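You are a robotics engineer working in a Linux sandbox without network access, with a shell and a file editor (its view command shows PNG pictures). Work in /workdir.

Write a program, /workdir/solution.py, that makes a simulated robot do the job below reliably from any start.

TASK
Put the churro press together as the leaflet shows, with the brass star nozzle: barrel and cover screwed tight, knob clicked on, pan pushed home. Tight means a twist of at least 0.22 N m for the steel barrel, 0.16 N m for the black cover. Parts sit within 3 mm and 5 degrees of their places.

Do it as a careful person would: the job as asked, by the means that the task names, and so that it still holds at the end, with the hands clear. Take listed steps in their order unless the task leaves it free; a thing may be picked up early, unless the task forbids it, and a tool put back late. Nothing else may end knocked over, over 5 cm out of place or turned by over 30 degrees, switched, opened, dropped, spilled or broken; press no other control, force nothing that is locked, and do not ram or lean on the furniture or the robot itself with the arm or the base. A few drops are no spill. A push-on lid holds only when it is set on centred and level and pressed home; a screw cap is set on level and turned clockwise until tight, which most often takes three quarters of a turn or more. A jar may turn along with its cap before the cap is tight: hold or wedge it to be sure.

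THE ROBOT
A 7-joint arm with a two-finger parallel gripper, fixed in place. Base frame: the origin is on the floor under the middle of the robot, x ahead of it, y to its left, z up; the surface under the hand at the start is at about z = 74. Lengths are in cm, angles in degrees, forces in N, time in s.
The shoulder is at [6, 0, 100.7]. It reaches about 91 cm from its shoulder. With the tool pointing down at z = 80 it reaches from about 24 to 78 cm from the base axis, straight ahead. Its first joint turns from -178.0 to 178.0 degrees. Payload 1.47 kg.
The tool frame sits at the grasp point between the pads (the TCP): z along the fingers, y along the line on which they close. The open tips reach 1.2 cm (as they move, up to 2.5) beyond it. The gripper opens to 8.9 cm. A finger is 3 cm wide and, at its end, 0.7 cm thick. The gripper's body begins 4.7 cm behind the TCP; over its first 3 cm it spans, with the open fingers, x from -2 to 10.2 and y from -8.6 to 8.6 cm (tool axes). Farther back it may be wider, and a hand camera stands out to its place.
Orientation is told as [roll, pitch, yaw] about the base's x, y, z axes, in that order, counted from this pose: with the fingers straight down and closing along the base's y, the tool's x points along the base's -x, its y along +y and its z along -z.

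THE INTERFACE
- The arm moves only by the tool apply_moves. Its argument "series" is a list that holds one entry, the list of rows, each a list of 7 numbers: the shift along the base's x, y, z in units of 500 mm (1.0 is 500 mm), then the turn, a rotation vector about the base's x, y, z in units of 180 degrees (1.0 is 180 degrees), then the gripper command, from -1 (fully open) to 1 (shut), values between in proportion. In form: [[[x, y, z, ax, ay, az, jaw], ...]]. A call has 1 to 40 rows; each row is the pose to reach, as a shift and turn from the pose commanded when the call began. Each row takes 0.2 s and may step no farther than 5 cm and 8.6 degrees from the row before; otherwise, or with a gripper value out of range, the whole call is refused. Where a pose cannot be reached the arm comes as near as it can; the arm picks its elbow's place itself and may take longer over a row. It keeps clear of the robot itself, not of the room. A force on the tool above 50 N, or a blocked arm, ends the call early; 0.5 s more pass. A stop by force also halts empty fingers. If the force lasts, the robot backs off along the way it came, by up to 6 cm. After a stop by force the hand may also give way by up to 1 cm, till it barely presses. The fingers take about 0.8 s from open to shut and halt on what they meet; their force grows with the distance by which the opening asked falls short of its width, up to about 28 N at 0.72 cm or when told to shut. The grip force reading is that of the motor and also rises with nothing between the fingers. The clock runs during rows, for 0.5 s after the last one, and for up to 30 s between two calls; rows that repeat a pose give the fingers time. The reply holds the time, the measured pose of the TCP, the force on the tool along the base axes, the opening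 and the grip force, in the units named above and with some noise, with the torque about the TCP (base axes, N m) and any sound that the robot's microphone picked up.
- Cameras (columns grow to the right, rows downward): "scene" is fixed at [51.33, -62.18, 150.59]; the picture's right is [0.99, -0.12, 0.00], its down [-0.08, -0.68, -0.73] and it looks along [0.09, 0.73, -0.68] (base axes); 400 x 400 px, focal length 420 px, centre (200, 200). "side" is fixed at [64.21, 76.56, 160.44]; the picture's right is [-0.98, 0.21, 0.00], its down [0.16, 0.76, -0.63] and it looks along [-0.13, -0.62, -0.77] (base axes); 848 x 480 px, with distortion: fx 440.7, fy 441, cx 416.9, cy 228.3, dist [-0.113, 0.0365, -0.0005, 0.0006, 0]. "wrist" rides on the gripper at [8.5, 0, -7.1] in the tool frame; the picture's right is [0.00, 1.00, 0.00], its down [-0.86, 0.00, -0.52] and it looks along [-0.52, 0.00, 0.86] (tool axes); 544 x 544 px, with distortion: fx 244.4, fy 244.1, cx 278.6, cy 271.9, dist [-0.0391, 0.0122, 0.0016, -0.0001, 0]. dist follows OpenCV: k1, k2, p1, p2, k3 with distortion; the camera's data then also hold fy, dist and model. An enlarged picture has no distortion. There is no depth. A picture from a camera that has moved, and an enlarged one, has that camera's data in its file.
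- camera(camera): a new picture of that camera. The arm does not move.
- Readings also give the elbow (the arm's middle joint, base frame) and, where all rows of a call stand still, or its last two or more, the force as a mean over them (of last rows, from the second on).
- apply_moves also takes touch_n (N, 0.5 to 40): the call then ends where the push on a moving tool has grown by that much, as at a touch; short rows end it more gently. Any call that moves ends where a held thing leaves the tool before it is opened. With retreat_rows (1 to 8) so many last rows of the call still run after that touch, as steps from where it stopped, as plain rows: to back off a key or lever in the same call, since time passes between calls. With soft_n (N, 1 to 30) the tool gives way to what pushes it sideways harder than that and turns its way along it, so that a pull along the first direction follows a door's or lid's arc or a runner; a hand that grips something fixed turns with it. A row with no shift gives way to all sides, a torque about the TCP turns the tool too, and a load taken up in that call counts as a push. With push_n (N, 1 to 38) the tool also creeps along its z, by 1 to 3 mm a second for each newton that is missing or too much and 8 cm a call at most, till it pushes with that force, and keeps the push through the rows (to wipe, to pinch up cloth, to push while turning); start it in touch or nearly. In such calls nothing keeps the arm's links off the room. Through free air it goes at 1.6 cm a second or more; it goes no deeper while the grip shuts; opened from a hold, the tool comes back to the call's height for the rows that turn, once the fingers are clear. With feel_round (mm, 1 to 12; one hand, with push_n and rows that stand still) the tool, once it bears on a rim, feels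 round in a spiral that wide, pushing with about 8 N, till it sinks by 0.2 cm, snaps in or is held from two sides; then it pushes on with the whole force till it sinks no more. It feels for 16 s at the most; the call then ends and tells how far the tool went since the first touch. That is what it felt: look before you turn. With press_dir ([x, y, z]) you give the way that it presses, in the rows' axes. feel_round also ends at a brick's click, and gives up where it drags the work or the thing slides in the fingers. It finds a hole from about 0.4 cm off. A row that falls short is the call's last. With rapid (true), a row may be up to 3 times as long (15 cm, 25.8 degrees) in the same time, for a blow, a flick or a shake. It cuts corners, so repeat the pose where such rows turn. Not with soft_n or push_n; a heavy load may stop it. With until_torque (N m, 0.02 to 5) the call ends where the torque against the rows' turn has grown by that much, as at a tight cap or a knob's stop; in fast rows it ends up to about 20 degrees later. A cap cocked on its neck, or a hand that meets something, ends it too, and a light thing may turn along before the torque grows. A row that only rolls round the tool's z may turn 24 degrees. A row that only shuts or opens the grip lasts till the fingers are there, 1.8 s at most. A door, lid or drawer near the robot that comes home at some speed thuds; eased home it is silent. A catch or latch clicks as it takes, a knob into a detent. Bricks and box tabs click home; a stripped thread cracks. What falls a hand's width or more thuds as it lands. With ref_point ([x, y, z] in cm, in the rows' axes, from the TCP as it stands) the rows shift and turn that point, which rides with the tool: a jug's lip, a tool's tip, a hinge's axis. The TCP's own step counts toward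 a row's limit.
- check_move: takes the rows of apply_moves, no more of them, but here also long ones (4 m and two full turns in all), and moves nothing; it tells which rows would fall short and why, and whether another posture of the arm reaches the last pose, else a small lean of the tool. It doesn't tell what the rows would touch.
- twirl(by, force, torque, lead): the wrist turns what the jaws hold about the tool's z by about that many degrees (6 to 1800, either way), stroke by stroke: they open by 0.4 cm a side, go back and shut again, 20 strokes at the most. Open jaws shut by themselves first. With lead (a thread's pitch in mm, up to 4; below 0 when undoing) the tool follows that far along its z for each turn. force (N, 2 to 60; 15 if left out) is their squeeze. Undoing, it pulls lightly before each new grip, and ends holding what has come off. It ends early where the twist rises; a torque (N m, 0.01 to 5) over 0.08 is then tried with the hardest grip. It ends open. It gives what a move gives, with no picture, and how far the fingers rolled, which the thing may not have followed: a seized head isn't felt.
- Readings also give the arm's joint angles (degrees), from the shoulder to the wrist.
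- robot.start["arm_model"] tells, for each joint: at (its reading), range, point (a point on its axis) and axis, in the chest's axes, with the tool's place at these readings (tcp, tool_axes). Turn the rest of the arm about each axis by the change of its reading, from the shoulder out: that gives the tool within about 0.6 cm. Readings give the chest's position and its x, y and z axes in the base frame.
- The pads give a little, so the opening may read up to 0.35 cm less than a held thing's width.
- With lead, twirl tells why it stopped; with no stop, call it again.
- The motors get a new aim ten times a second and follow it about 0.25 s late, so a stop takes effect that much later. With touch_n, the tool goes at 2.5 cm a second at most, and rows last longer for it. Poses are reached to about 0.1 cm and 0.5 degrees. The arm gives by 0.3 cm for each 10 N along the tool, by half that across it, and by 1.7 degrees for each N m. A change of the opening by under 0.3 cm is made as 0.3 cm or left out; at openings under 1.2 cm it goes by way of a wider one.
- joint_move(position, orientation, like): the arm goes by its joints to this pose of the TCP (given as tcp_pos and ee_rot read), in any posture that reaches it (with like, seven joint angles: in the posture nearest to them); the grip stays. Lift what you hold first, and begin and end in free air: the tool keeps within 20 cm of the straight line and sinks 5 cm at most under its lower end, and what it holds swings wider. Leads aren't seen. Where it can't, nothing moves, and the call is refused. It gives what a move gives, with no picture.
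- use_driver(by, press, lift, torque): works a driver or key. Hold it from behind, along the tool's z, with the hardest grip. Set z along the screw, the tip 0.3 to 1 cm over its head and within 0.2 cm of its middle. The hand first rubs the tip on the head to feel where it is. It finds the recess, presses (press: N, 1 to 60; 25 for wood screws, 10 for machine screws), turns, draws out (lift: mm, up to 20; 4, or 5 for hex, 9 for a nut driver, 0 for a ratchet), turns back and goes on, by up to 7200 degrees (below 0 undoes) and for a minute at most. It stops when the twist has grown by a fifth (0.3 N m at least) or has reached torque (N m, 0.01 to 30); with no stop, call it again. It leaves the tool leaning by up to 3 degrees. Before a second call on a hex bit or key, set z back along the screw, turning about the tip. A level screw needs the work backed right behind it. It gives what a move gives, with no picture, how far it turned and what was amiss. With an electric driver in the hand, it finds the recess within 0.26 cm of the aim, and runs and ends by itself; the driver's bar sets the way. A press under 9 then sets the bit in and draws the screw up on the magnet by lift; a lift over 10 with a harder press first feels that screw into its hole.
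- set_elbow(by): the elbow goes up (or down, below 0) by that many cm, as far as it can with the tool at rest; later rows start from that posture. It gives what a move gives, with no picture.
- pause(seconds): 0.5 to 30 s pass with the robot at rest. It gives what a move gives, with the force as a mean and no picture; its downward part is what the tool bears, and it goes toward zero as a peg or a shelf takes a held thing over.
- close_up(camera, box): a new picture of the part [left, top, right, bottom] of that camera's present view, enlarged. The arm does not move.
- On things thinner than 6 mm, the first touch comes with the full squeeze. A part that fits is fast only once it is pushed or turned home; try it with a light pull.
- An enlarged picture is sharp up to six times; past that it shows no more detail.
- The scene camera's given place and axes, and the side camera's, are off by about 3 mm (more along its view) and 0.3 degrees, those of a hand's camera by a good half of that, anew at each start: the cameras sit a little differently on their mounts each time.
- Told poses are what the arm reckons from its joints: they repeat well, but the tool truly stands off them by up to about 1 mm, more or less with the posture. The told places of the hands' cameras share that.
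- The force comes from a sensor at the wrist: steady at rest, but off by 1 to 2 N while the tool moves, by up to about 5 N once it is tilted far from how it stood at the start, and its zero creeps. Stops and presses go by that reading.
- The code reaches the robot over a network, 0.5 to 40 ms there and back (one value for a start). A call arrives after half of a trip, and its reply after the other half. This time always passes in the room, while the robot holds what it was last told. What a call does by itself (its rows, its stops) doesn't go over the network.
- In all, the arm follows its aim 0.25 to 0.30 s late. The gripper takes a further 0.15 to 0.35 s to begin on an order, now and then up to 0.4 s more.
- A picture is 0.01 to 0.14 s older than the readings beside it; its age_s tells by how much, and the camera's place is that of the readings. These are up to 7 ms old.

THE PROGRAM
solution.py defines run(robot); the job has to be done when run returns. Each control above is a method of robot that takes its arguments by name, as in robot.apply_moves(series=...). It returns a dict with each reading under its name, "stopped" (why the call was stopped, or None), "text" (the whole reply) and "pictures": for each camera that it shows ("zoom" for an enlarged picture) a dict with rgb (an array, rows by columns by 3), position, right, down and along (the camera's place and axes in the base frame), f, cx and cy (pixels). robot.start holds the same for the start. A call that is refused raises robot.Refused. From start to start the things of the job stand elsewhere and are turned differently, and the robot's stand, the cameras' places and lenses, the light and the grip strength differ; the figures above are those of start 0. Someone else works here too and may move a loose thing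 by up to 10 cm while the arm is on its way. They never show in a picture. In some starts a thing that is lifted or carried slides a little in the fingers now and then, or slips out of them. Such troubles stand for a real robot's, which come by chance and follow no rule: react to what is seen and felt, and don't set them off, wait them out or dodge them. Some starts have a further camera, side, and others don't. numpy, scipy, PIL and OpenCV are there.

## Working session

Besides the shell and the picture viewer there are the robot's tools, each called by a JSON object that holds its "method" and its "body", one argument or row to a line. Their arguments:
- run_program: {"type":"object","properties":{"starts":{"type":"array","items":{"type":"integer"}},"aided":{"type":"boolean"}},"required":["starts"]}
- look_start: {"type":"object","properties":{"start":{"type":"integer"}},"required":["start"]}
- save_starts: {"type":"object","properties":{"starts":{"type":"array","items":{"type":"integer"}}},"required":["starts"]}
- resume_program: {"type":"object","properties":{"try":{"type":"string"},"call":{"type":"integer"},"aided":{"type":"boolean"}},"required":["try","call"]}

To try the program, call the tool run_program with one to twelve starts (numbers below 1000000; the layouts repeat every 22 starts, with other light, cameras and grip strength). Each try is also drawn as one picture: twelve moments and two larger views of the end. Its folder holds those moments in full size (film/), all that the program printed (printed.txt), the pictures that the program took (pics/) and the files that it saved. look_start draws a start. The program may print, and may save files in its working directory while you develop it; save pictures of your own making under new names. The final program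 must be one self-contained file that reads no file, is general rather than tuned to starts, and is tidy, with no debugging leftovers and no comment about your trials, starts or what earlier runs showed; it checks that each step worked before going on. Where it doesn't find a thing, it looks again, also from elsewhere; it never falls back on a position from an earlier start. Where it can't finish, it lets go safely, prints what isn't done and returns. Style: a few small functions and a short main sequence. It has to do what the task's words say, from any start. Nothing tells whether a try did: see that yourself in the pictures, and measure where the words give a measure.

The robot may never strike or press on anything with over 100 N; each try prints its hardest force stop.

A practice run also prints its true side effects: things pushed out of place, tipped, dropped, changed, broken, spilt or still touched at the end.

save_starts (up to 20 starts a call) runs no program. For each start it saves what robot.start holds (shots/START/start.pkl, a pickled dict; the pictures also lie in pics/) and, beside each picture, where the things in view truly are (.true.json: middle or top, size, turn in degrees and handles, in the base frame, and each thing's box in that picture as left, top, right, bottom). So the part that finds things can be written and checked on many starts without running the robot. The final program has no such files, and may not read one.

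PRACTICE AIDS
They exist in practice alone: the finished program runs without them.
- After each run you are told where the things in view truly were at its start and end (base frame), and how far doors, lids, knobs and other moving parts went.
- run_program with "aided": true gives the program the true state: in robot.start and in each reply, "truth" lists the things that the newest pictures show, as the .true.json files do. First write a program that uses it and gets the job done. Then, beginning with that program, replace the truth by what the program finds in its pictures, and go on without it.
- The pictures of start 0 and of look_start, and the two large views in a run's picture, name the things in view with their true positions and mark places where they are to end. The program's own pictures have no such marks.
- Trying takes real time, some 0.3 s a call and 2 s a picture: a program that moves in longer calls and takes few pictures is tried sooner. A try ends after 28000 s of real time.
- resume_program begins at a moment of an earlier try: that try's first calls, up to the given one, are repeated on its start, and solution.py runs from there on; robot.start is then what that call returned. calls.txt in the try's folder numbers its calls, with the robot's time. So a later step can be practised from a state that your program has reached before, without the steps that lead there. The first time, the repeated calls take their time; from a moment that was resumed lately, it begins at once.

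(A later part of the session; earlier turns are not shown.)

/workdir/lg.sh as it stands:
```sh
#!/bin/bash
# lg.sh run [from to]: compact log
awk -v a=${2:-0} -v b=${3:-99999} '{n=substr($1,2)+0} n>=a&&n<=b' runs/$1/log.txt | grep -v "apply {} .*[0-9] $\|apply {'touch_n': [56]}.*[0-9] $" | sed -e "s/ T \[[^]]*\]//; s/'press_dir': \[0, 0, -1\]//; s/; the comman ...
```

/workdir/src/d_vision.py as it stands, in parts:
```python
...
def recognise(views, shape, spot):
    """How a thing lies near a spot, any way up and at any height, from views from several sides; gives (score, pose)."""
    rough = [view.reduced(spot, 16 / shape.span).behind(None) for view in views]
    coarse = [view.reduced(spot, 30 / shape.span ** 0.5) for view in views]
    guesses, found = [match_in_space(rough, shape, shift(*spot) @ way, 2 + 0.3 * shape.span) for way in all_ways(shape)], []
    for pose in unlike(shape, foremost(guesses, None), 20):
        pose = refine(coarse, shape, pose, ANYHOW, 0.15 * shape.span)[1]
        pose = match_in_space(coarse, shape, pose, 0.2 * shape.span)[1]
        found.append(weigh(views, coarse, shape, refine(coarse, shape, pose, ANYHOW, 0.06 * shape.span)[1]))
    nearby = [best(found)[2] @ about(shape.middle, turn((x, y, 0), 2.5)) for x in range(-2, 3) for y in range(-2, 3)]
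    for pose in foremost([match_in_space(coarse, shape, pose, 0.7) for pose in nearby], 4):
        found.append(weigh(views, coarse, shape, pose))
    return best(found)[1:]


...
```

```bash
cd /workdir && sed -i 's/pose = refine(coarse, shape, pose, ANYHOW, 0.15 \* shape.span)/pose = refine(views, shape, pose, ANYHOW, 0.12 * shape.span)/' src/d_vision.py && grep -h "PLAN" runs/03[24]*/log.txt | grep "final True" | sed -E 's/.*PLAN ([a-z]+) .* tilt ([0-9]+) pick\[lean ([0-9]+).*put\[lean ([0-9]+).*/\1 \2 pick \3 put \4/' | sort | uniq -c | awk '{printf "%s %s t%s %s>%s; ",$1,$2,$3,$5,$7}'; echo; ./lg.sh 034_start20 190 700 | grep -v "inspect\|STOCK" | cut -c1-200 | head -60
```

```text
23 barrel t0 0>0; 15 cover t0 0>0; 18 disc t0 0>0; 16 gasket t0 0>0; 2 gasket t16 16>0; 4 gasket t8 8>0; 23 knob t0 0>0; 16 nozzle t0 0>0; 1 nozzle t0 20>20; 1 nozzle t3 3>0; 1 nozzle t59 39>20; 1 nozzle t59 59>0; 21 pan t0 20>20; 1 pan t0 30>30; 3 pan t0 50>50; 1 pan t1 30>30; 1 pan t2 18>20; 15 plunger t0 10>10; 2 plunger t0 20>20; 1 plunger t102 22>80; 1 plunger t103 23>80; 1 plunger t96 16>80; 1 plunger t98 18>80; 
[193] apply {'touch_n': 15} [50.23 2.63 87.43] F [ 0.4 -0.4 -0.7] gap 1.4 28.3 
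[193] == fit plunger cpu 46 t 387.5
[195] joint {} [59.39 5.43 95.31] F [ 0.1 -0.3 0.1] gap 0.0 23.4 stopped: the held thing left the tool
[195] !! Setback: the arm was stopped on its way: the held thing left the tool
[196] pause {'seconds': 1.5} [59.38 5.41 95.31] F [ 0.1 -0.5 0.1] gap 0.0 22.8 
[196] == move plunger cpu 46 t 392.1
[233] POSTURE [ -3.77 -1.47 1.85 114.26 3.45 49.15 -30.24] [ 6.4 -1.8 -8.3 114.6 3.3 48.9 -30.2]
[326] !! Setback: the plunger is nowhere to be seen.
[327] pause {'seconds': 1.5} [63.98 21.11 95.38] F [-0.3 -0.5 -0.1] gap 0.0 22.7 
[327] == move plunger cpu 78 t 514.9
[362] PLAN plunger cost 7.0 final True from [60.9 10.97 76.33] tilt 96 pick[lean 16 cam 70] put[lean 80 cam 15] goal [71.15 10. 82.4 ] tcp [-1.8 0. 9.72] open 3.0
[366] measure plunger 0.47 at [60.99 11.03 76.4 ] d [0.04 0.07 0.07] 
[366] !! Setback: the plunger is not where it was.
[367] pause {'seconds': 1.5} [64.54 21.32 81.04] F [ 0.7 0.8 -0.2] gap 3.0 0.0 
[367] == move plunger cpu 91 t 555.0
[393] PLAN plunger cost 10.8 final True from [61.23 10.97 77.25] tilt 103 pick[lean 23 cam 73] put[lean 80 cam 75] goal [71.15 10. 82.4 ] tcp [-2.04 0. 9.76] open 3.0
[398] measure plunger 0.42 at [61.33 11.86 77.25] d [ 0.13 0.88 -0. ] turn [ 0. -0. -0.32]
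[398] !! Setback: the plunger is not where it was.
[399] pause {'seconds': 1.5} [64.59 21.94 80.65] F [ 0.8 1.3 -0.2] gap 3.0 0.0 
[399] == move plunger cpu 98 t 585.4
[507] POSTURE [ 15.82 -0.49 -1.15 114.86 0.41 34.33 -0.21] [ -0.2 -0.5 14.6 114.7 0.9 34.5 -0.7]
[547] !! Setback: the plunger is nowhere to be seen.
[548] pause {'seconds': 1.5} [66.36 19.86 95.36] F [-0.5 -0.2 -0.4] gap 3.0 0.1 
[548] == move plunger cpu 133 t 730.6
[566] PLAN plunger cost 12.2 final True from [61.21 10.97 77.19] tilt 102 pick[lean 22 cam 73] put[lean 80 cam -60] goal [71.15 10. 82.4 ] tcp [-2.04 0. 9.76] open 3.0
[571] measure plunger 0.51 at [61.14 10.97 77.19] d [-0.09 0. 0. ] 
[576] apply {'touch_n': 15} [64.12 20.5 80.03] F [ 1.1 1.4 -0.9] gap 1.4 28.2 
[576] == fit plunger cpu 142 t 759.8
[582] measure plunger held 0.82 at [68.77 14.46 92.07] d [ 0.21 -0.18 0.2 ] turn [0.11 0.74 0.15]
[583] measure barrel 0.00 at [71.15 10. 89.85] d [0. 0. 0.] 
[583] !! Setback: the barrel is not clear to see.
[584] pause {'seconds': 1.5} [ 67.43 16.37 101.58] F [ 4.1 3. -1.7] gap 1.4 27.9 
[585] measure plunger held 0.83 at [68.74 14.48 92.11] d [ 0.07 0.02 -0.05] turn [-0.01 0.13 -0.02]
[586] apply {'touch_n': 15} [ 67.45 16.43 104.58] F [ 4.1 3.2 -1.6] gap 1.4 27.9 
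[589] apply {'touch_n': 4} [43.75 33.33 78.04] F [ 1.3 1.2 -0.6] gap 1.36 28.0 
[590] apply {'touch_n': 3} [43.79 33.36 77.08] F [1.2 0.9 0.7] gap 1.36 27.7 TOUCH
[593] pause {'seconds': 1.5} [43.62 34.64 80.14] F [1.3 1. 0. ] gap 3.0 0.0 
[593] == move plunger cpu 142 t 788.9
[597] PLAN plunger cost 10.2 final True from [43.66 23.41 76.26] tilt 98 pick[lean 18 cam 91] put[lean 80 cam 15] goal [71.15 10. 82.4 ] tcp [-2.24 0. 9.8 ] open 3.0
[601] measure plunger 0.82 at [43.67 23.68 76.26] d [-0.04 0.26 -0. ] 
[606] apply {'touch_n': 15} [43.41 33.68 80.17] F [ 1.1 0.9 -0.6] gap 1.4 28.0 
[606] == fit plunger cpu 144 t 804.8
[615] measure plunger held 0.75 at [66.12 8.73 91.78] d [-0.03 0.01 0.24] turn [0.51 0.13 0.72]
[616] SLID? plunger 0.83 d [-0.29 0. 0.34] turn [0.49 0.43 0.68]
[617] measure barrel 0.00 at [71.15 10. 89.85] d [0. 0. 0.] 
[617] !! Setback: the barrel is not clear to see.
[618] pause {'seconds': 1.5} [ 63.7 8.03 101.73] F [ 1.6 0.4 -1.9] gap 1.4 27.9 
[619] measure plunger held 0.85 at [66.19 8.72 91.52] d [ 0.03 0.02 -0.03] turn [-0.02 0.2 -0.02]
[620] apply {'touch_n': 15} [ 63.74 8.04 104.75] F [ 1.6 0.2 -1.9] gap 1.4 27.4 
[628] apply {'touch_n': 4} [43.45 33.95 78.1 ] F [ 1. 0.9 -0.4] gap 1.4 27.8 
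[629] apply {'touch_n': 3} [43.45 33.97 77.13] F [0.9 1.1 0.5] gap 1.4 28.1 TOUCH
[632] pause {'seconds': 1.5} [43.26 34.82 79.82] F [1. 0.8 0.2] gap 3.0 0.1 
[632] == move plunger cpu 145 t 841.9
[675] POSTURE [ 38.64 4.26 0.63 116.83 9.39 53.93 -60.3 ] [ 28.4 4.4 11.1 116.7 8.2 54. -59.3]
```

```bash
cd /workdir && wc -l src/*.py && cat src/a_geometry.py src/b_things.py src/c_arm.py
```

```text
  237 src/a_geometry.py
   75 src/b_things.py
  174 src/c_arm.py
  305 src/d_vision.py
  174 src/e_scene.py
  162 src/f_plan.py
  168 src/g_moves.py
  143 src/h_hands.py
  170 src/i_steps.py
 1608 total
"""Assemble the churro press: nozzle, gasket, barrel, plunger, cover, palm disc, knob, pan.

Every thing is found by fitting its shape to the wrist camera's pictures. Lengths are in cm,
angles in degrees, forces in N; a pose is a 4 x 4 matrix in the robot's base frame.
"""
import copy
import itertools
from dataclasses import dataclass
from functools import cache, cached_property

import cv2
import numpy as np
from numpy.lib.stride_tricks import sliding_window_view
from scipy.ndimage import gaussian_filter1d
from scipy.spatial.transform import Rotation

TABLE = 74.0
X, Y, UP = np.eye(3)
STILL = np.zeros(6)


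class Setback(Exception):
    """A step did not work out; looking again and repeating it may help."""


# ---------------------------------------------------------------- geometry

def shift(x=0.0, y=0.0, z=0.0):
    pose = np.eye(4)
    pose[:3, 3] = x, y, z
    return pose


def turn(axis, degrees=1.0):
    pose = np.eye(4)
    pose[:3, :3] = cv2.Rodrigues(np.radians(degrees) * np.asarray(axis, float))[0]
    return pose


def inverse(pose):
    return np.linalg.inv(pose)


def carry(pose, points):
    return np.asarray(points, float) @ pose[:3, :3].T + pose[:3, 3]


def unit(vectors):
    return vectors / (np.linalg.norm(vectors, axis=-1, keepdims=True) + 1e-12)


def turn_between(start, end):
    """Rotation vector, in degrees, that takes one pose's axes to the other's."""
    return Rotation.from_matrix(end[:3, :3] @ start[:3, :3].T).as_rotvec(degrees=True)


def distance(a, b):
    return np.linalg.norm(a[:3, 3] - b[:3, 3])


def tilt(pose):
    return np.degrees(np.arccos(np.clip(pose[2, 2], -1, 1)))


def heading(vector):
    return np.degrees(np.arctan2(vector[1], vector[0]))


def about(point, motion):
    return shift(*point) @ motion @ shift(*-np.asarray(point))


def best(guesses):
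    """The one with the highest score of some (score, pose)."""
    return max(guesses, key=lambda guess: guess[0], default=(0.0, None))


def foremost(guesses, count):
    """The poses of the best few of some (score, pose)."""
    return [pose for _, pose in sorted(guesses, key=lambda guess: -guess[0])[:count]]


def box(x, y, z):
    """A block, as (middle, half sizes, radius of rounding), from its three ranges."""
    low, high = np.sort([x, y, z], axis=1).T
    return [*(low + high) / 2, *(high - low) / 2, 0.0]


def drum(radius, low, high, core=(0.0, 0.0)):
    return [0.0, 0.0, (low + high) / 2, *core, (high - low) / 2, radius]


def skin(blocks, spacing):
    """Points spread over the surface of some blocks."""
    points = []
    for block in np.array(blocks):
        half = block[3:6] + [block[6], block[6], 0]
        axes = [np.linspace(-h, h, 2 + int(2 * h / spacing)) for h in half]
        grid = np.stack(np.meshgrid(*axes), -1).reshape(-1, 3)
        grid = grid[(np.abs(grid) > half - 1e-6).any(1)]
        core = np.clip(grid[:, :2], -block[3:5], block[3:5])
        out = grid[:, :2] - core
        grid[:, :2] = core + unit(out) * np.minimum(np.hypot(*out.T), block[6])[:, None]
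        points.append(grid + block[:3])
    return np.vstack(points)


class Solids:
    """Blocks placed in the room, to keep clear of and to tell what they hide."""

    def __init__(self, placed):
        poses = np.array([pose for pose, blocks in placed for _ in blocks])
        self.blocks = np.vstack([blocks for _, blocks in placed])
        self.axes = poses[:, :3, :3]
        self.middles = poses[:, :3, 3] + np.einsum("bij,bj->bi", self.axes, self.blocks[:, :3])

    def distances(self, points, which=slice(None)):
        local = np.abs((points[None] - self.middles[which, None]) @ self.axes[which])
        x, y, z = np.moveaxis(local - self.blocks[which, None, 3:6], -1, 0)
        side = np.hypot(np.maximum(x, 0), np.maximum(y, 0)) + np.minimum(np.maximum(x, y), 0)
        side -= self.blocks[which, 6:]
        return np.hypot(np.maximum(side, 0), np.maximum(z, 0)) + np.minimum(np.maximum(side, z), 0)

    def distance(self, points):
        return self.distances(points).min(0)

    def room(self, points, enough=4.0):
        """The least distance to any of some points, as far as it is not more than enough."""
        middle = points.mean(0, keepdims=True)
        near = self.distances(middle)[:, 0] < np.linalg.norm(points - middle, axis=1).max() + enough
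        return self.distances(points, near).min(initial=enough)

    def hide(self, points, eye):
        length = np.linalg.norm(eye - points, axis=1)
        way = (eye - points) / length[:, None]
        gone = np.full(len(points), 0.3)
        hidden = np.zeros(len(points), bool)
        for _ in range(30):
            live = np.flatnonzero(~hidden & (gone < length - 2.5))
            if not len(live):
                break
            free = self.distance(points[live] + gone[live, None] * way[live])
            hidden[live] = free < -0.02
            gone[live] += np.maximum(free, 0.25)
        return hidden


class Shape:
    """An outline (radius, height) swept round an upright axis, or round a core rectangle.

    The blocks are a coarser form of it, the leans are the ways in which it can lie on a level surface.
    Where creases are listed, just those corners of the outline are looked for; grooves show only from close by.
    """

    CELL = 0.02

    def __init__(self, outline, blocks, tone, leans=(0,), core=(0.0, 0.0), creases=(), grooves=()):
        self.outline, self.core, self.creases = np.array(outline, float), np.array(core), creases
        self.blocks, self.tone, self.leans = blocks, tone, leans
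        self.round = not any(core)
        self.radius, self.height = self.outline.max(0)
        self.middle = np.array([0, 0, self.height / 2])
        self.span = np.hypot(np.linalg.norm(core) + self.radius, self.height / 2)
        self.spacing = min(self.span / 12, 0.4)
        self.skin = skin(blocks, 0.9)
        self.sides = np.roll(self.outline, -1, axis=0) - self.outline
        self.corners = [(*self.ring(*self.outline[i], self.spacing), unit(self.sides[i - 1]), unit(self.sides[i]))
                        for i in creases or np.flatnonzero(self.outline[:, 0])]
        self.grooves = [self.ring(*groove, self.spacing / 2) for groove in grooves]
        self.faces = np.vstack([self.ring(*corner + step * side, 3 * self.spacing)[0]
                                for corner, side in zip(self.outline, self.sides)
                                for step in self.steps(side, 3 * self.spacing)])
        section = np.zeros((int(self.height / self.CELL) + 6, int(self.radius / self.CELL) + 4), np.uint8)
        cv2.fillPoly(section, [np.int32(self.outline / self.CELL + [0.5, 2.5])], 1)
        self.section = cv2.erode(section, np.ones((3, 3), np.uint8)) > 0

    @staticmethod
    def steps(side, spacing):
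        count = 1 + int(np.hypot(*side) / spacing)
        return (np.arange(count)[:, None] + 0.5) / count

    def ring(self, radius, height, spacing):
        """Points and directions along the level ring through a point of the outline."""
        angles = np.linspace(0, 2 * np.pi, 4 * (1 + int(1.57 * radius / spacing)), endpoint=False) + 0.01
        out = np.c_[np.cos(angles), np.sin(angles)]
        flat, along = [radius * out + np.sign(out) * self.core], [out[:, ::-1] * [-1, 1]]
        for axis, sign in itertools.product((0, 1), (-1, 1)):
            run = np.arange(-self.core[axis], self.core[axis], spacing)
            side = np.c_[run, np.full(len(run), sign * (self.core[1 - axis] + radius))]
            flat.append(side[:, ::1 - 2 * axis])
            along.append(np.tile(np.eye(2)[axis], (len(run), 1)))
        flat, along = np.vstack(flat), np.vstack(along)
        return np.c_[flat, np.full(len(flat), height)], np.c_[along, np.zeros(len(flat))]

    def rims(self, eye):
        """Points and directions round the outline's corners; a blunt corner shows only against what lies behind it."""
        for points, along, before, after in self.corners:
            if before @ after > 0.56 and not self.creases:
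                out = along[:, [1, 0, 2]] * [1, -1, 0]
                first, second = (((dz * out - dr * UP) * (eye - points)).sum(1) > 0 for dr, dz in (before, after))
                points, along = points[first != second], along[first != second]
            yield points, along

    def flanks(self, eye):
        """Points and directions along the lines where a round surface turns away from the eye."""
        for (r, z), (dr, dz) in zip(self.outline, self.sides):
            cosine = (r + dr * (eye[2] - z) / dz) / (np.hypot(*eye[:2]) + 1e-9) if dz > 0 else 2
            if self.round and abs(cosine) < 1:
                steps = self.steps((dr, dz), self.spacing)
                for angle in np.arctan2(eye[1], eye[0]) + np.arccos(cosine) * np.array([-1, 1]):
                    out = np.array([np.cos(angle), np.sin(angle), 0])
                    along = dr * out + dz * UP
                    yield r * out + z * UP + steps * along, np.tile(unit(along), (len(steps), 1))

    def shows(self, points, eye):
        """Which points of the surface the shape itself does not hide from the eye."""
        rays = points[:, None] + np.linspace(0.35, (2 * self.span) ** 0.5, 56)[:, None] ** 2 * unit(eye - points)[:, None]
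        radii = np.hypot(*(np.maximum(np.abs(rays[..., i]) - self.core[i], 0) for i in (0, 1)))
        rows = np.clip(np.int32(rays[..., 2] / self.CELL + 2.5), 0, self.section.shape[0] - 1)
        columns = np.minimum(np.int32(radii / self.CELL + 0.5), self.section.shape[1] - 1)
        return ~self.section[rows, columns].any(1)

    def edges(self, eye, close):
        """The edges that an eye, given in the shape's own frame, can see."""
        points, along = (np.vstack(part) for part in zip(*self.rims(eye), *self.flanks(eye), *(self.grooves if close else ())))
        seen = self.shows(points, eye)
        return points[seen], along[seen]

    def lowest(self, pose):
        radii, heights = self.outline.T
        x, y, z = pose[2, :3]
        return pose[2, 3] + (heights * z - radii * np.hypot(x, y)).min() - self.core @ np.abs([x, y])

    def resting(self, x, y, level, lean=0.0, yaw=0.0):
        """The pose with the middle over (x, y) and the lowest point on the given level."""
        pose = turn(UP, yaw) @ turn(Y, lean) @ shift(*-self.middle)
        return shift(x, y, level - self.lowest(pose)) @ pose
# ---------------------------------------------------------------- the things

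# Tones: middle and spread of log(red / green), log(blue / green), log(brightness), all against the table's.
BRASS = (0.4, -1.2, -0.4), (0.3, 0.5, 2.0)
WOOD = (0.4, -0.58, -0.1), (0.13, 0.2, 0.7)
ORANGE = (0.85, -0.56, -0.4), (0.45, 0.32, 1.1)
RED = (1.1, -0.15, -0.5), (0.55, 0.25, 1.0)
BLACK = (0.13, -0.08, -1.3), (0.25, 0.25, 0.7)
GREY = (0.15, -0.12, 0.0), (0.12, 0.13, 1.2)
PAPER = (0.21, -0.2, 0.0), (0.09, 0.1, 0.7)
BARE = (0.0, 0.0, 0.0), (0.12, 0.1, 0.6)

SHAPES = {
    "nozzle": Shape([(0, 0), (0.85, 0), (1.25, 2.24), (2.145, 2.22), (2.147, 3.18), (1.252, 3.2), (0, 1.2)],
                    [drum(1.1, 0, 2.2), drum(2.15, 2.2, 3.2)], BRASS, (0, 59, 180)),
    "gasket": Shape([(2.205, 0.01), (2.597, 0.02), (2.595, 0.98), (2.202, 1.0)], [drum(2.6, 0, 1)], ORANGE, (0, 90)),
    "barrel": Shape([(2.7, 0), (2.97, 0.03), (2.95, 2.55), (2.5, 2.56), (2.5, 9.47), (2.15, 9.5), (2.15, 2.2), (2.7, 2.2)],
                    [drum(3.0, 0, 2.6), drum(2.5, 2.6, 9.5)], GREY, (0, 94, 180)),
    "plunger": Shape([(0, 0), (1.8, 0), (2.1, 0.3), (2.1, 1.6), (0.7, 1.6), (0.7, 10.37), (0.4, 10.45), (0.4, 13.0), (0, 13.1)],
                     [drum(2.1, 0, 1.6), drum(0.7, 1.6, 10.4), drum(0.4, 10.4, 13.1)], GREY, (0, 98.5)),
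    "cover": Shape([(2.55, 0), (2.89, 0.06), (2.89, 1.67), (0.76, 1.7), (0.76, 1.1), (2.55, 1.1)],
                   [drum(2.9, 0, 1.7)], BLACK, (0, 90, 180)),
    "disc": Shape([(0.45, 0), (2.7, 0.07), (2.7, 1.36), (0.45, 1.4)], [drum(2.7, 0, 1.4)], WOOD, (0, 90)),
    "knob": Shape([(0, 1.2), (0.42, 1.2), (0.42, 0), (1.093, 0.07), (1.093, 1.65), (0.72, 2.09), (0, 2.2)],
                  [drum(1.1, 0, 2.2)], RED, (0, 90, 180), grooves=[(1.093, 1.18)]),
    "pan": Shape([(0, 0), (0.61, 0.05), (0.71, 1.75), (0.6, 1.78), (0.37, 0.16), (0, 0.15)],
                 [drum(0.7, 0, 1.8, (4.56, 2.0))], GREY, (0, 180), (4.56, 1.95)),
    "nozzle block": Shape([(0, 0), (0.1, 0.02), (0.1, 2.58), (0, 2.6)], [drum(0.1, 0, 3.7, (6.9, 2.7))], WOOD, (0,), (6.9, 2.7)),
}

# The stand's frame: on the table under the boss, with x the way in which the pan goes in.
PLATE_TOP, PLATE_MIDDLE, BOSS_TOP = 0.6, -4.1, 7.39
PLATE = Shape([(0, 0), (0.1, 0.02), (0.1, 0.55), (0, PLATE_TOP)], [drum(0.1, 0, PLATE_TOP, (8.9, 6.9))], RED, (0,), (8.9, 6.9))
BOSS = Shape([(1.32, 0), (2.6, 0.05), (2.58, 1.08), (1.32, 1.1)], [drum(2.65, 0, 1.1)], GREY)
BORE = Shape([(1.327, 0), (2.0, 0), (1.327, 0.001)], [drum(1.6, 0, 0.001)], GREY, creases=(2,))
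MOUTH = Shape([(2.15, 0), (2.4, 0), (2.15, 0.001)], [drum(2.3, 0, 0.001)], GREY, creases=(2,))
PIN = Shape([(0, 0.5), (0.7, 0.5), (0.7, 0.9), (0.6, 1.0), (0.4, 1.0), (0.4, 3.6), (0.275, 3.7), (0, 3.7)],
            [drum(0.7, 0.5, 1.0), drum(0.4, 1.0, 3.7)], GREY, creases=(2, 3, 5, 6))
STAND = [box((-3.3, 3.3), (-5, 5), (5.4, 6.2)), drum(2.65, 6.2, BOSS_TOP), box((3.2, 3.7), (-2.9, 2.9), (0, 2.2)),
         *[box((-1.8, 1.8), (3.8 * side, 5 * side), (0, 5.4)) for side in (-1, 1)],
         *[box((-3, 3), (2.83 * side, 3.3 * side), (0, 1.2)) for side in (-1, 1)]]

LEAFLET_WIDTH, LEAFLET_LEAN = 42, 28
LEAFLET = [box((0, 10), (-22, 22), (0, 31))]
FURNITURE = [(shift(z=TABLE), [box((-200, 200), (-200, 200), (-50, 0))])]


@dataclass(frozen=True)
class Part:
    width: float  # between the pads
    grips: tuple  # points by which it may be taken
    mate: tuple  # what it is lined up with: name, shape and height over that thing's foot
    entry: float  # height of its foot over the table where it meets the press
    seat: float  # the same once it is set on
    home: float  # the same once it is pressed or screwed down
    twist: float = 0.0  # N m with which it is screwed down
    leans: range = range(-170, 181, 10)  # of the tool against the part's axis
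    rolls: tuple = (0,)  # by which the tool may be askew to it
    halfway: tuple = ()  # leans in which it is let go when it has to be turned over


PARTS = {
    "nozzle": Part(4.3, ((0, 0, 2.8), (0, 0, 2.4)), ("stand", BORE, BOSS_TOP), BOSS_TOP, 5.19, 5.19, halfway=(80,)),
    "gasket": Part(0.97, ((0, 2.1, 0.95), (0, -2.1, 0.95)), ("nozzle", SHAPES["nozzle"], 0), 8.4, 8.05, BOSS_TOP,
                   leans=(0,), rolls=(0, -8, 8, -16, 16)),
    "barrel": Part(5.0, ((0, 0, 7.3), (0, 0, 6.3)), ("gasket", SHAPES["gasket"], 0), 8.4, 6.9, 6.35, twist=0.3),
    "plunger": Part(1.4, ((0, 0, 9.4), (0, 0, 5.0)), ("barrel", MOUTH, 9.5), 15.85, 8.4, 8.4),
    "cover": Part(5.8, ((0, 0, 1.1), (0, 0, 0.6)), ("barrel", MOUTH, 9.5), 21.5, 15.35, 14.75, twist=0.22),
    "disc": Part(5.4, ((0, 0, 0.85),), ("plunger", PIN, 9.4), 21.5, 18.9, 18.9),
    "knob": Part(2.2, ((0, 0, 0.85),), ("plunger", PIN, 9.4), 21.5, 20.45, 20.35, halfway=(95,)),
    "pan": Part(5.4, tuple((x, 0, z) for z in (1.1, 0.6) for x in (-3.2, 3.2, 0)), (), *[PLATE_TOP] * 3,
                rolls=(0, -8, 8), halfway=(70,)),
}
PAN_HOME, PAN_RUN = -2.0, 7.2
THREAD_PITCH = 0.2
# ---------------------------------------------------------------- the arm

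FULL_GAP = 8.88
PAD = 1.55
FINGERS_DOWN = turn(Y, 180)
CAMERA = np.array([8.5, 0.0, -7.1])
CAMERA_LEAN = 31.3


def tip_reach(gap):
    """How far the finger tips stand beyond the TCP at an opening."""
    return np.sqrt(5.5 ** 2 - (gap / 2 - 0.9) ** 2) - 2.97


def finger_blocks(gap):
    tip, blocks = tip_reach(gap), []
    elbow = np.interp(gap, [0, 5.3, FULL_GAP], [5.3, 7.5, 8.7])
    for side in (-1, 1):
        blocks += [box((-PAD, PAD), (side * gap / 2, side * (gap / 2 + 0.7)), (tip - 4.1, tip)),
                   box((-0.9, 0.9), (side * (gap / 2 + 0.7), side * (gap / 2 + 1.4)), (tip - 5.5, tip - 0.9)),
                   box((-0.9, 0.9), (side * (gap / 2 + 1.4), side * (gap / 2 + 3.0)), (-7.0, tip - 4.4)),
                   box((-0.8, 0.8), (side * (gap / 2 + 3.0), side * elbow), (-8.5, tip - 5.9))]
    return blocks


PALM = [box((-2.3, 2.3), (-5.2, 5.2), (-8.0, -4.7)), box((-3.7, 3.7), (-5.2, 5.2), (-18.0, -8.0)),
        box((-5.7, -3.2), (-1.8, 1.8), (-12.2, -8.2))]
CAMERA_BODY = [box((8.0, 11.3), (-1.3, 1.3), (-10.4, -6.8)), box((3.7, 8.0), (-0.5, 0.5), (-13.0, -9.0))]
HAND_SKIN = np.vstack([skin(PALM + CAMERA_BODY, 1.1), (0, 0, -4.7)])


@cache
def finger_skin(gap):
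    return skin(finger_blocks(gap), 0.8)


def tool_axes(yaw, lean=0.0):
    """Fingers down, the camera out along the yaw, and the finger tips swung that way by the lean."""
    return turn(UP, yaw + 180) @ turn(Y, lean) @ FINGERS_DOWN


class Kinematics:
    """Postures of the arm with the elbow up, and the room that its links take."""

    def __init__(self, start):
        model, chest = start["arm_model"], np.array(start["chest position"])
        self.zero = np.array(model["at"])
        self.limits = (np.array(model["range"]) + [4, -4]).T
        self.points, self.axes = np.array(model["point"]) + chest, unit(np.array(model["axis"]))
        self.tool = shift(*(model["tcp"] + chest))
        self.tool[:3, :3] = Rotation.from_matrix(np.transpose(model["tool_axes"])).as_matrix()
        self.shoulder, _, _, elbow, _, wrist, flange = self.points
        self.length = np.linalg.norm(elbow - self.shoulder) + np.linalg.norm(wrist - elbow)
        x, y, self.wrist_back = carry(inverse(self.tool), wrist)
        self.wrist_aside = np.hypot(x, y)

    def forward(self, joints):
        rotation, origin, points, axes = np.eye(3), np.zeros(3), [], []
        for angle, point, axis in zip(np.radians(joints - self.zero), self.points, self.axes):
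            points.append(rotation @ point + origin)
            axes.append(rotation @ axis)
            rotation = rotation @ cv2.Rodrigues(angle * axis)[0]
            origin = points[-1] - rotation @ point
        moved = shift(*origin)
        moved[:3, :3] = rotation
        return moved @ self.tool, np.array(points), np.array(axes)

    def slack(self, pose):
        """How much reach is left at a pose of the tool, or at each of many."""
        x, y, z = np.einsum("...ij,...i->j...", pose[..., :3, :3], self.shoulder - pose[..., :3, 3])
        return self.length - np.hypot(np.hypot(x, y) - self.wrist_aside, z - self.wrist_back)

    def solve(self, pose, joints=None):
        if self.slack(pose) < 0.25:
            return None
        if joints is None:
            bearing = heading(carry(pose, self.wrist_back * UP) - self.shoulder)
            camera_side = heading(np.cross(pose[:3, 1], -UP))
            joints = np.array([bearing, 30, 0, 95, 0, 55, (bearing - camera_side + 180) % 360 - 180])
        for _ in range(30):
            at, points, axes = self.forward(joints)
            error = np.r_[pose[:3, 3] - at[:3, 3], 20 * np.radians(turn_between(at, pose))]
            if np.linalg.norm(error) < 0.03:
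                return joints
            jacobian = np.vstack([np.cross(axes, at[:3, 3] - points).T, 20 * axes.T]) * [1, 1, 0.3, 1, 1, 1, 1]
            step = jacobian.T @ np.linalg.solve(jacobian @ jacobian.T + 0.3 * np.eye(6), error)
            step = np.degrees(step) * [1, 1, 0.3, 1, 1, 1, 1]
            joints = np.clip(joints + step / max(1, np.abs(step).max() / 25), *self.limits)
        return None

    def links(self, joints):
        """The tool's pose, and balls that cover the wrist and the forearm."""
        pose, points, axes = self.forward(joints)
        wrist, ahead, aside = points[5], axes[4], axes[5]
        offsets = [(0, 0), (0, -4), (-6, -5), (-12, -3), (-18, 0), (-25, 0)]
        balls = [wrist + a * ahead + b * aside for a, b in offsets]
        return pose, np.vstack([balls, points[3], carry(pose, [[0, 0, -20], [0, 0, -25]])])


class Arm:
    """The robot's controls, in terms of poses."""

    def __init__(self, robot):
        self.robot, self.reading = robot, robot.start
        self.kinematics = Kinematics(robot.start)
        self.jaw, self.clicked = -1.0, False
        picture = robot.start["pictures"]["wrist"]
        self.lens = View.of(picture, np.eye(4))
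        self.picture_size = len(picture["rgb"])
        self.first_pose, self.distortion = self.pose, picture["dist"][:2]

    @property
    def pose(self):
        pose = shift(*self.reading["tcp_pos"])
        pose[:3, :3] = Rotation.from_euler("xyz", self.reading["ee_rot"], degrees=True).as_matrix()
        return pose @ FINGERS_DOWN

    @property
    def gap(self):
        return self.reading["finger_gap"]

    @property
    def joints(self):
        return np.array(self.reading["joint angles"])

    def wrist_pixels(self, points):
        """Where points fall in the wrist camera's plain, distorted picture."""
        flat = self.lens.project(carry(self.first_pose @ inverse(self.pose), points)) - self.lens.centre
        square = np.minimum(np.square(flat / self.lens.focal).sum(1, keepdims=True), 2)
        return self.lens.centre + flat * (1 + self.distortion[0] * square + self.distortion[1] * square ** 2)

    def ask(self, control, **arguments):
        try:
            return getattr(self.robot, control)(**arguments)
        except self.robot.Refused as refusal:
            raise Setback(f"{control} was refused: {refusal}") from None

    def call(self, control, **arguments):
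        self.reading = self.ask(control, **arguments)
        self.clicked |= any(sound in self.reading["text"] for sound in ("snap", "click"))
        return self.reading

    def rows(self, steps, **options):
        """Run rows of (shift, turn); tells whether the call ran to its end."""
        rows = [[*(np.array(s[:3]) / 50).tolist(), *(np.array(s[3:]) / 180).tolist(), self.jaw] for s in steps]
        return not self.call("apply_moves", series=[rows], **options)["stopped"]

    def slide(self, goal, pace=2.0, **options):
        """Go straight to a pose, by so many cm a row; tells whether nothing stopped the arm."""
        way = np.r_[goal[:3, 3] - self.pose[:3, 3], turn_between(self.pose, goal)]
        count = int(min(38, 1 + max(np.linalg.norm(way[:3]) / pace, np.linalg.norm(way[3:]) / 6)))
        return self.rows([way * min(1, i / count) for i in range(1, count + 2)], **options)

    def swing(self, joints, least=1):
        """Go to a posture by the joints, through free air, in stages short enough to be foreseen."""
        stages = least + int((np.abs(joints - self.joints) / [70, 30, 40, 30, 40, 40, 120]).max())
        for stage in np.linspace(self.joints, joints, stages + 1)[1:]:
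            pose = self.kinematics.forward(stage)[0] @ inverse(FINGERS_DOWN)
            angles = Rotation.from_matrix(pose[:3, :3]).as_euler("xyz", degrees=True)
            try:
                self.call("joint_move", position=pose[:3, 3].tolist(), orientation=angles.tolist(), like=stage.tolist())
            except Setback:
                if least > 1:
                    raise
                self.swing(stage, 3)
            if self.reading["stopped"]:
                raise Setback(f"the arm was stopped on its way: {self.reading['stopped']}")

    def grip(self, gap):
        self.jaw = float(np.clip(1 - 2 * gap / FULL_GAP, -1, 1))
        self.rows([STILL] * 3)

    def push_down(self, force, rows, **options):
        self.rows([STILL] * rows, push_n=force, press_dir=[0, 0, -1], **options)
```

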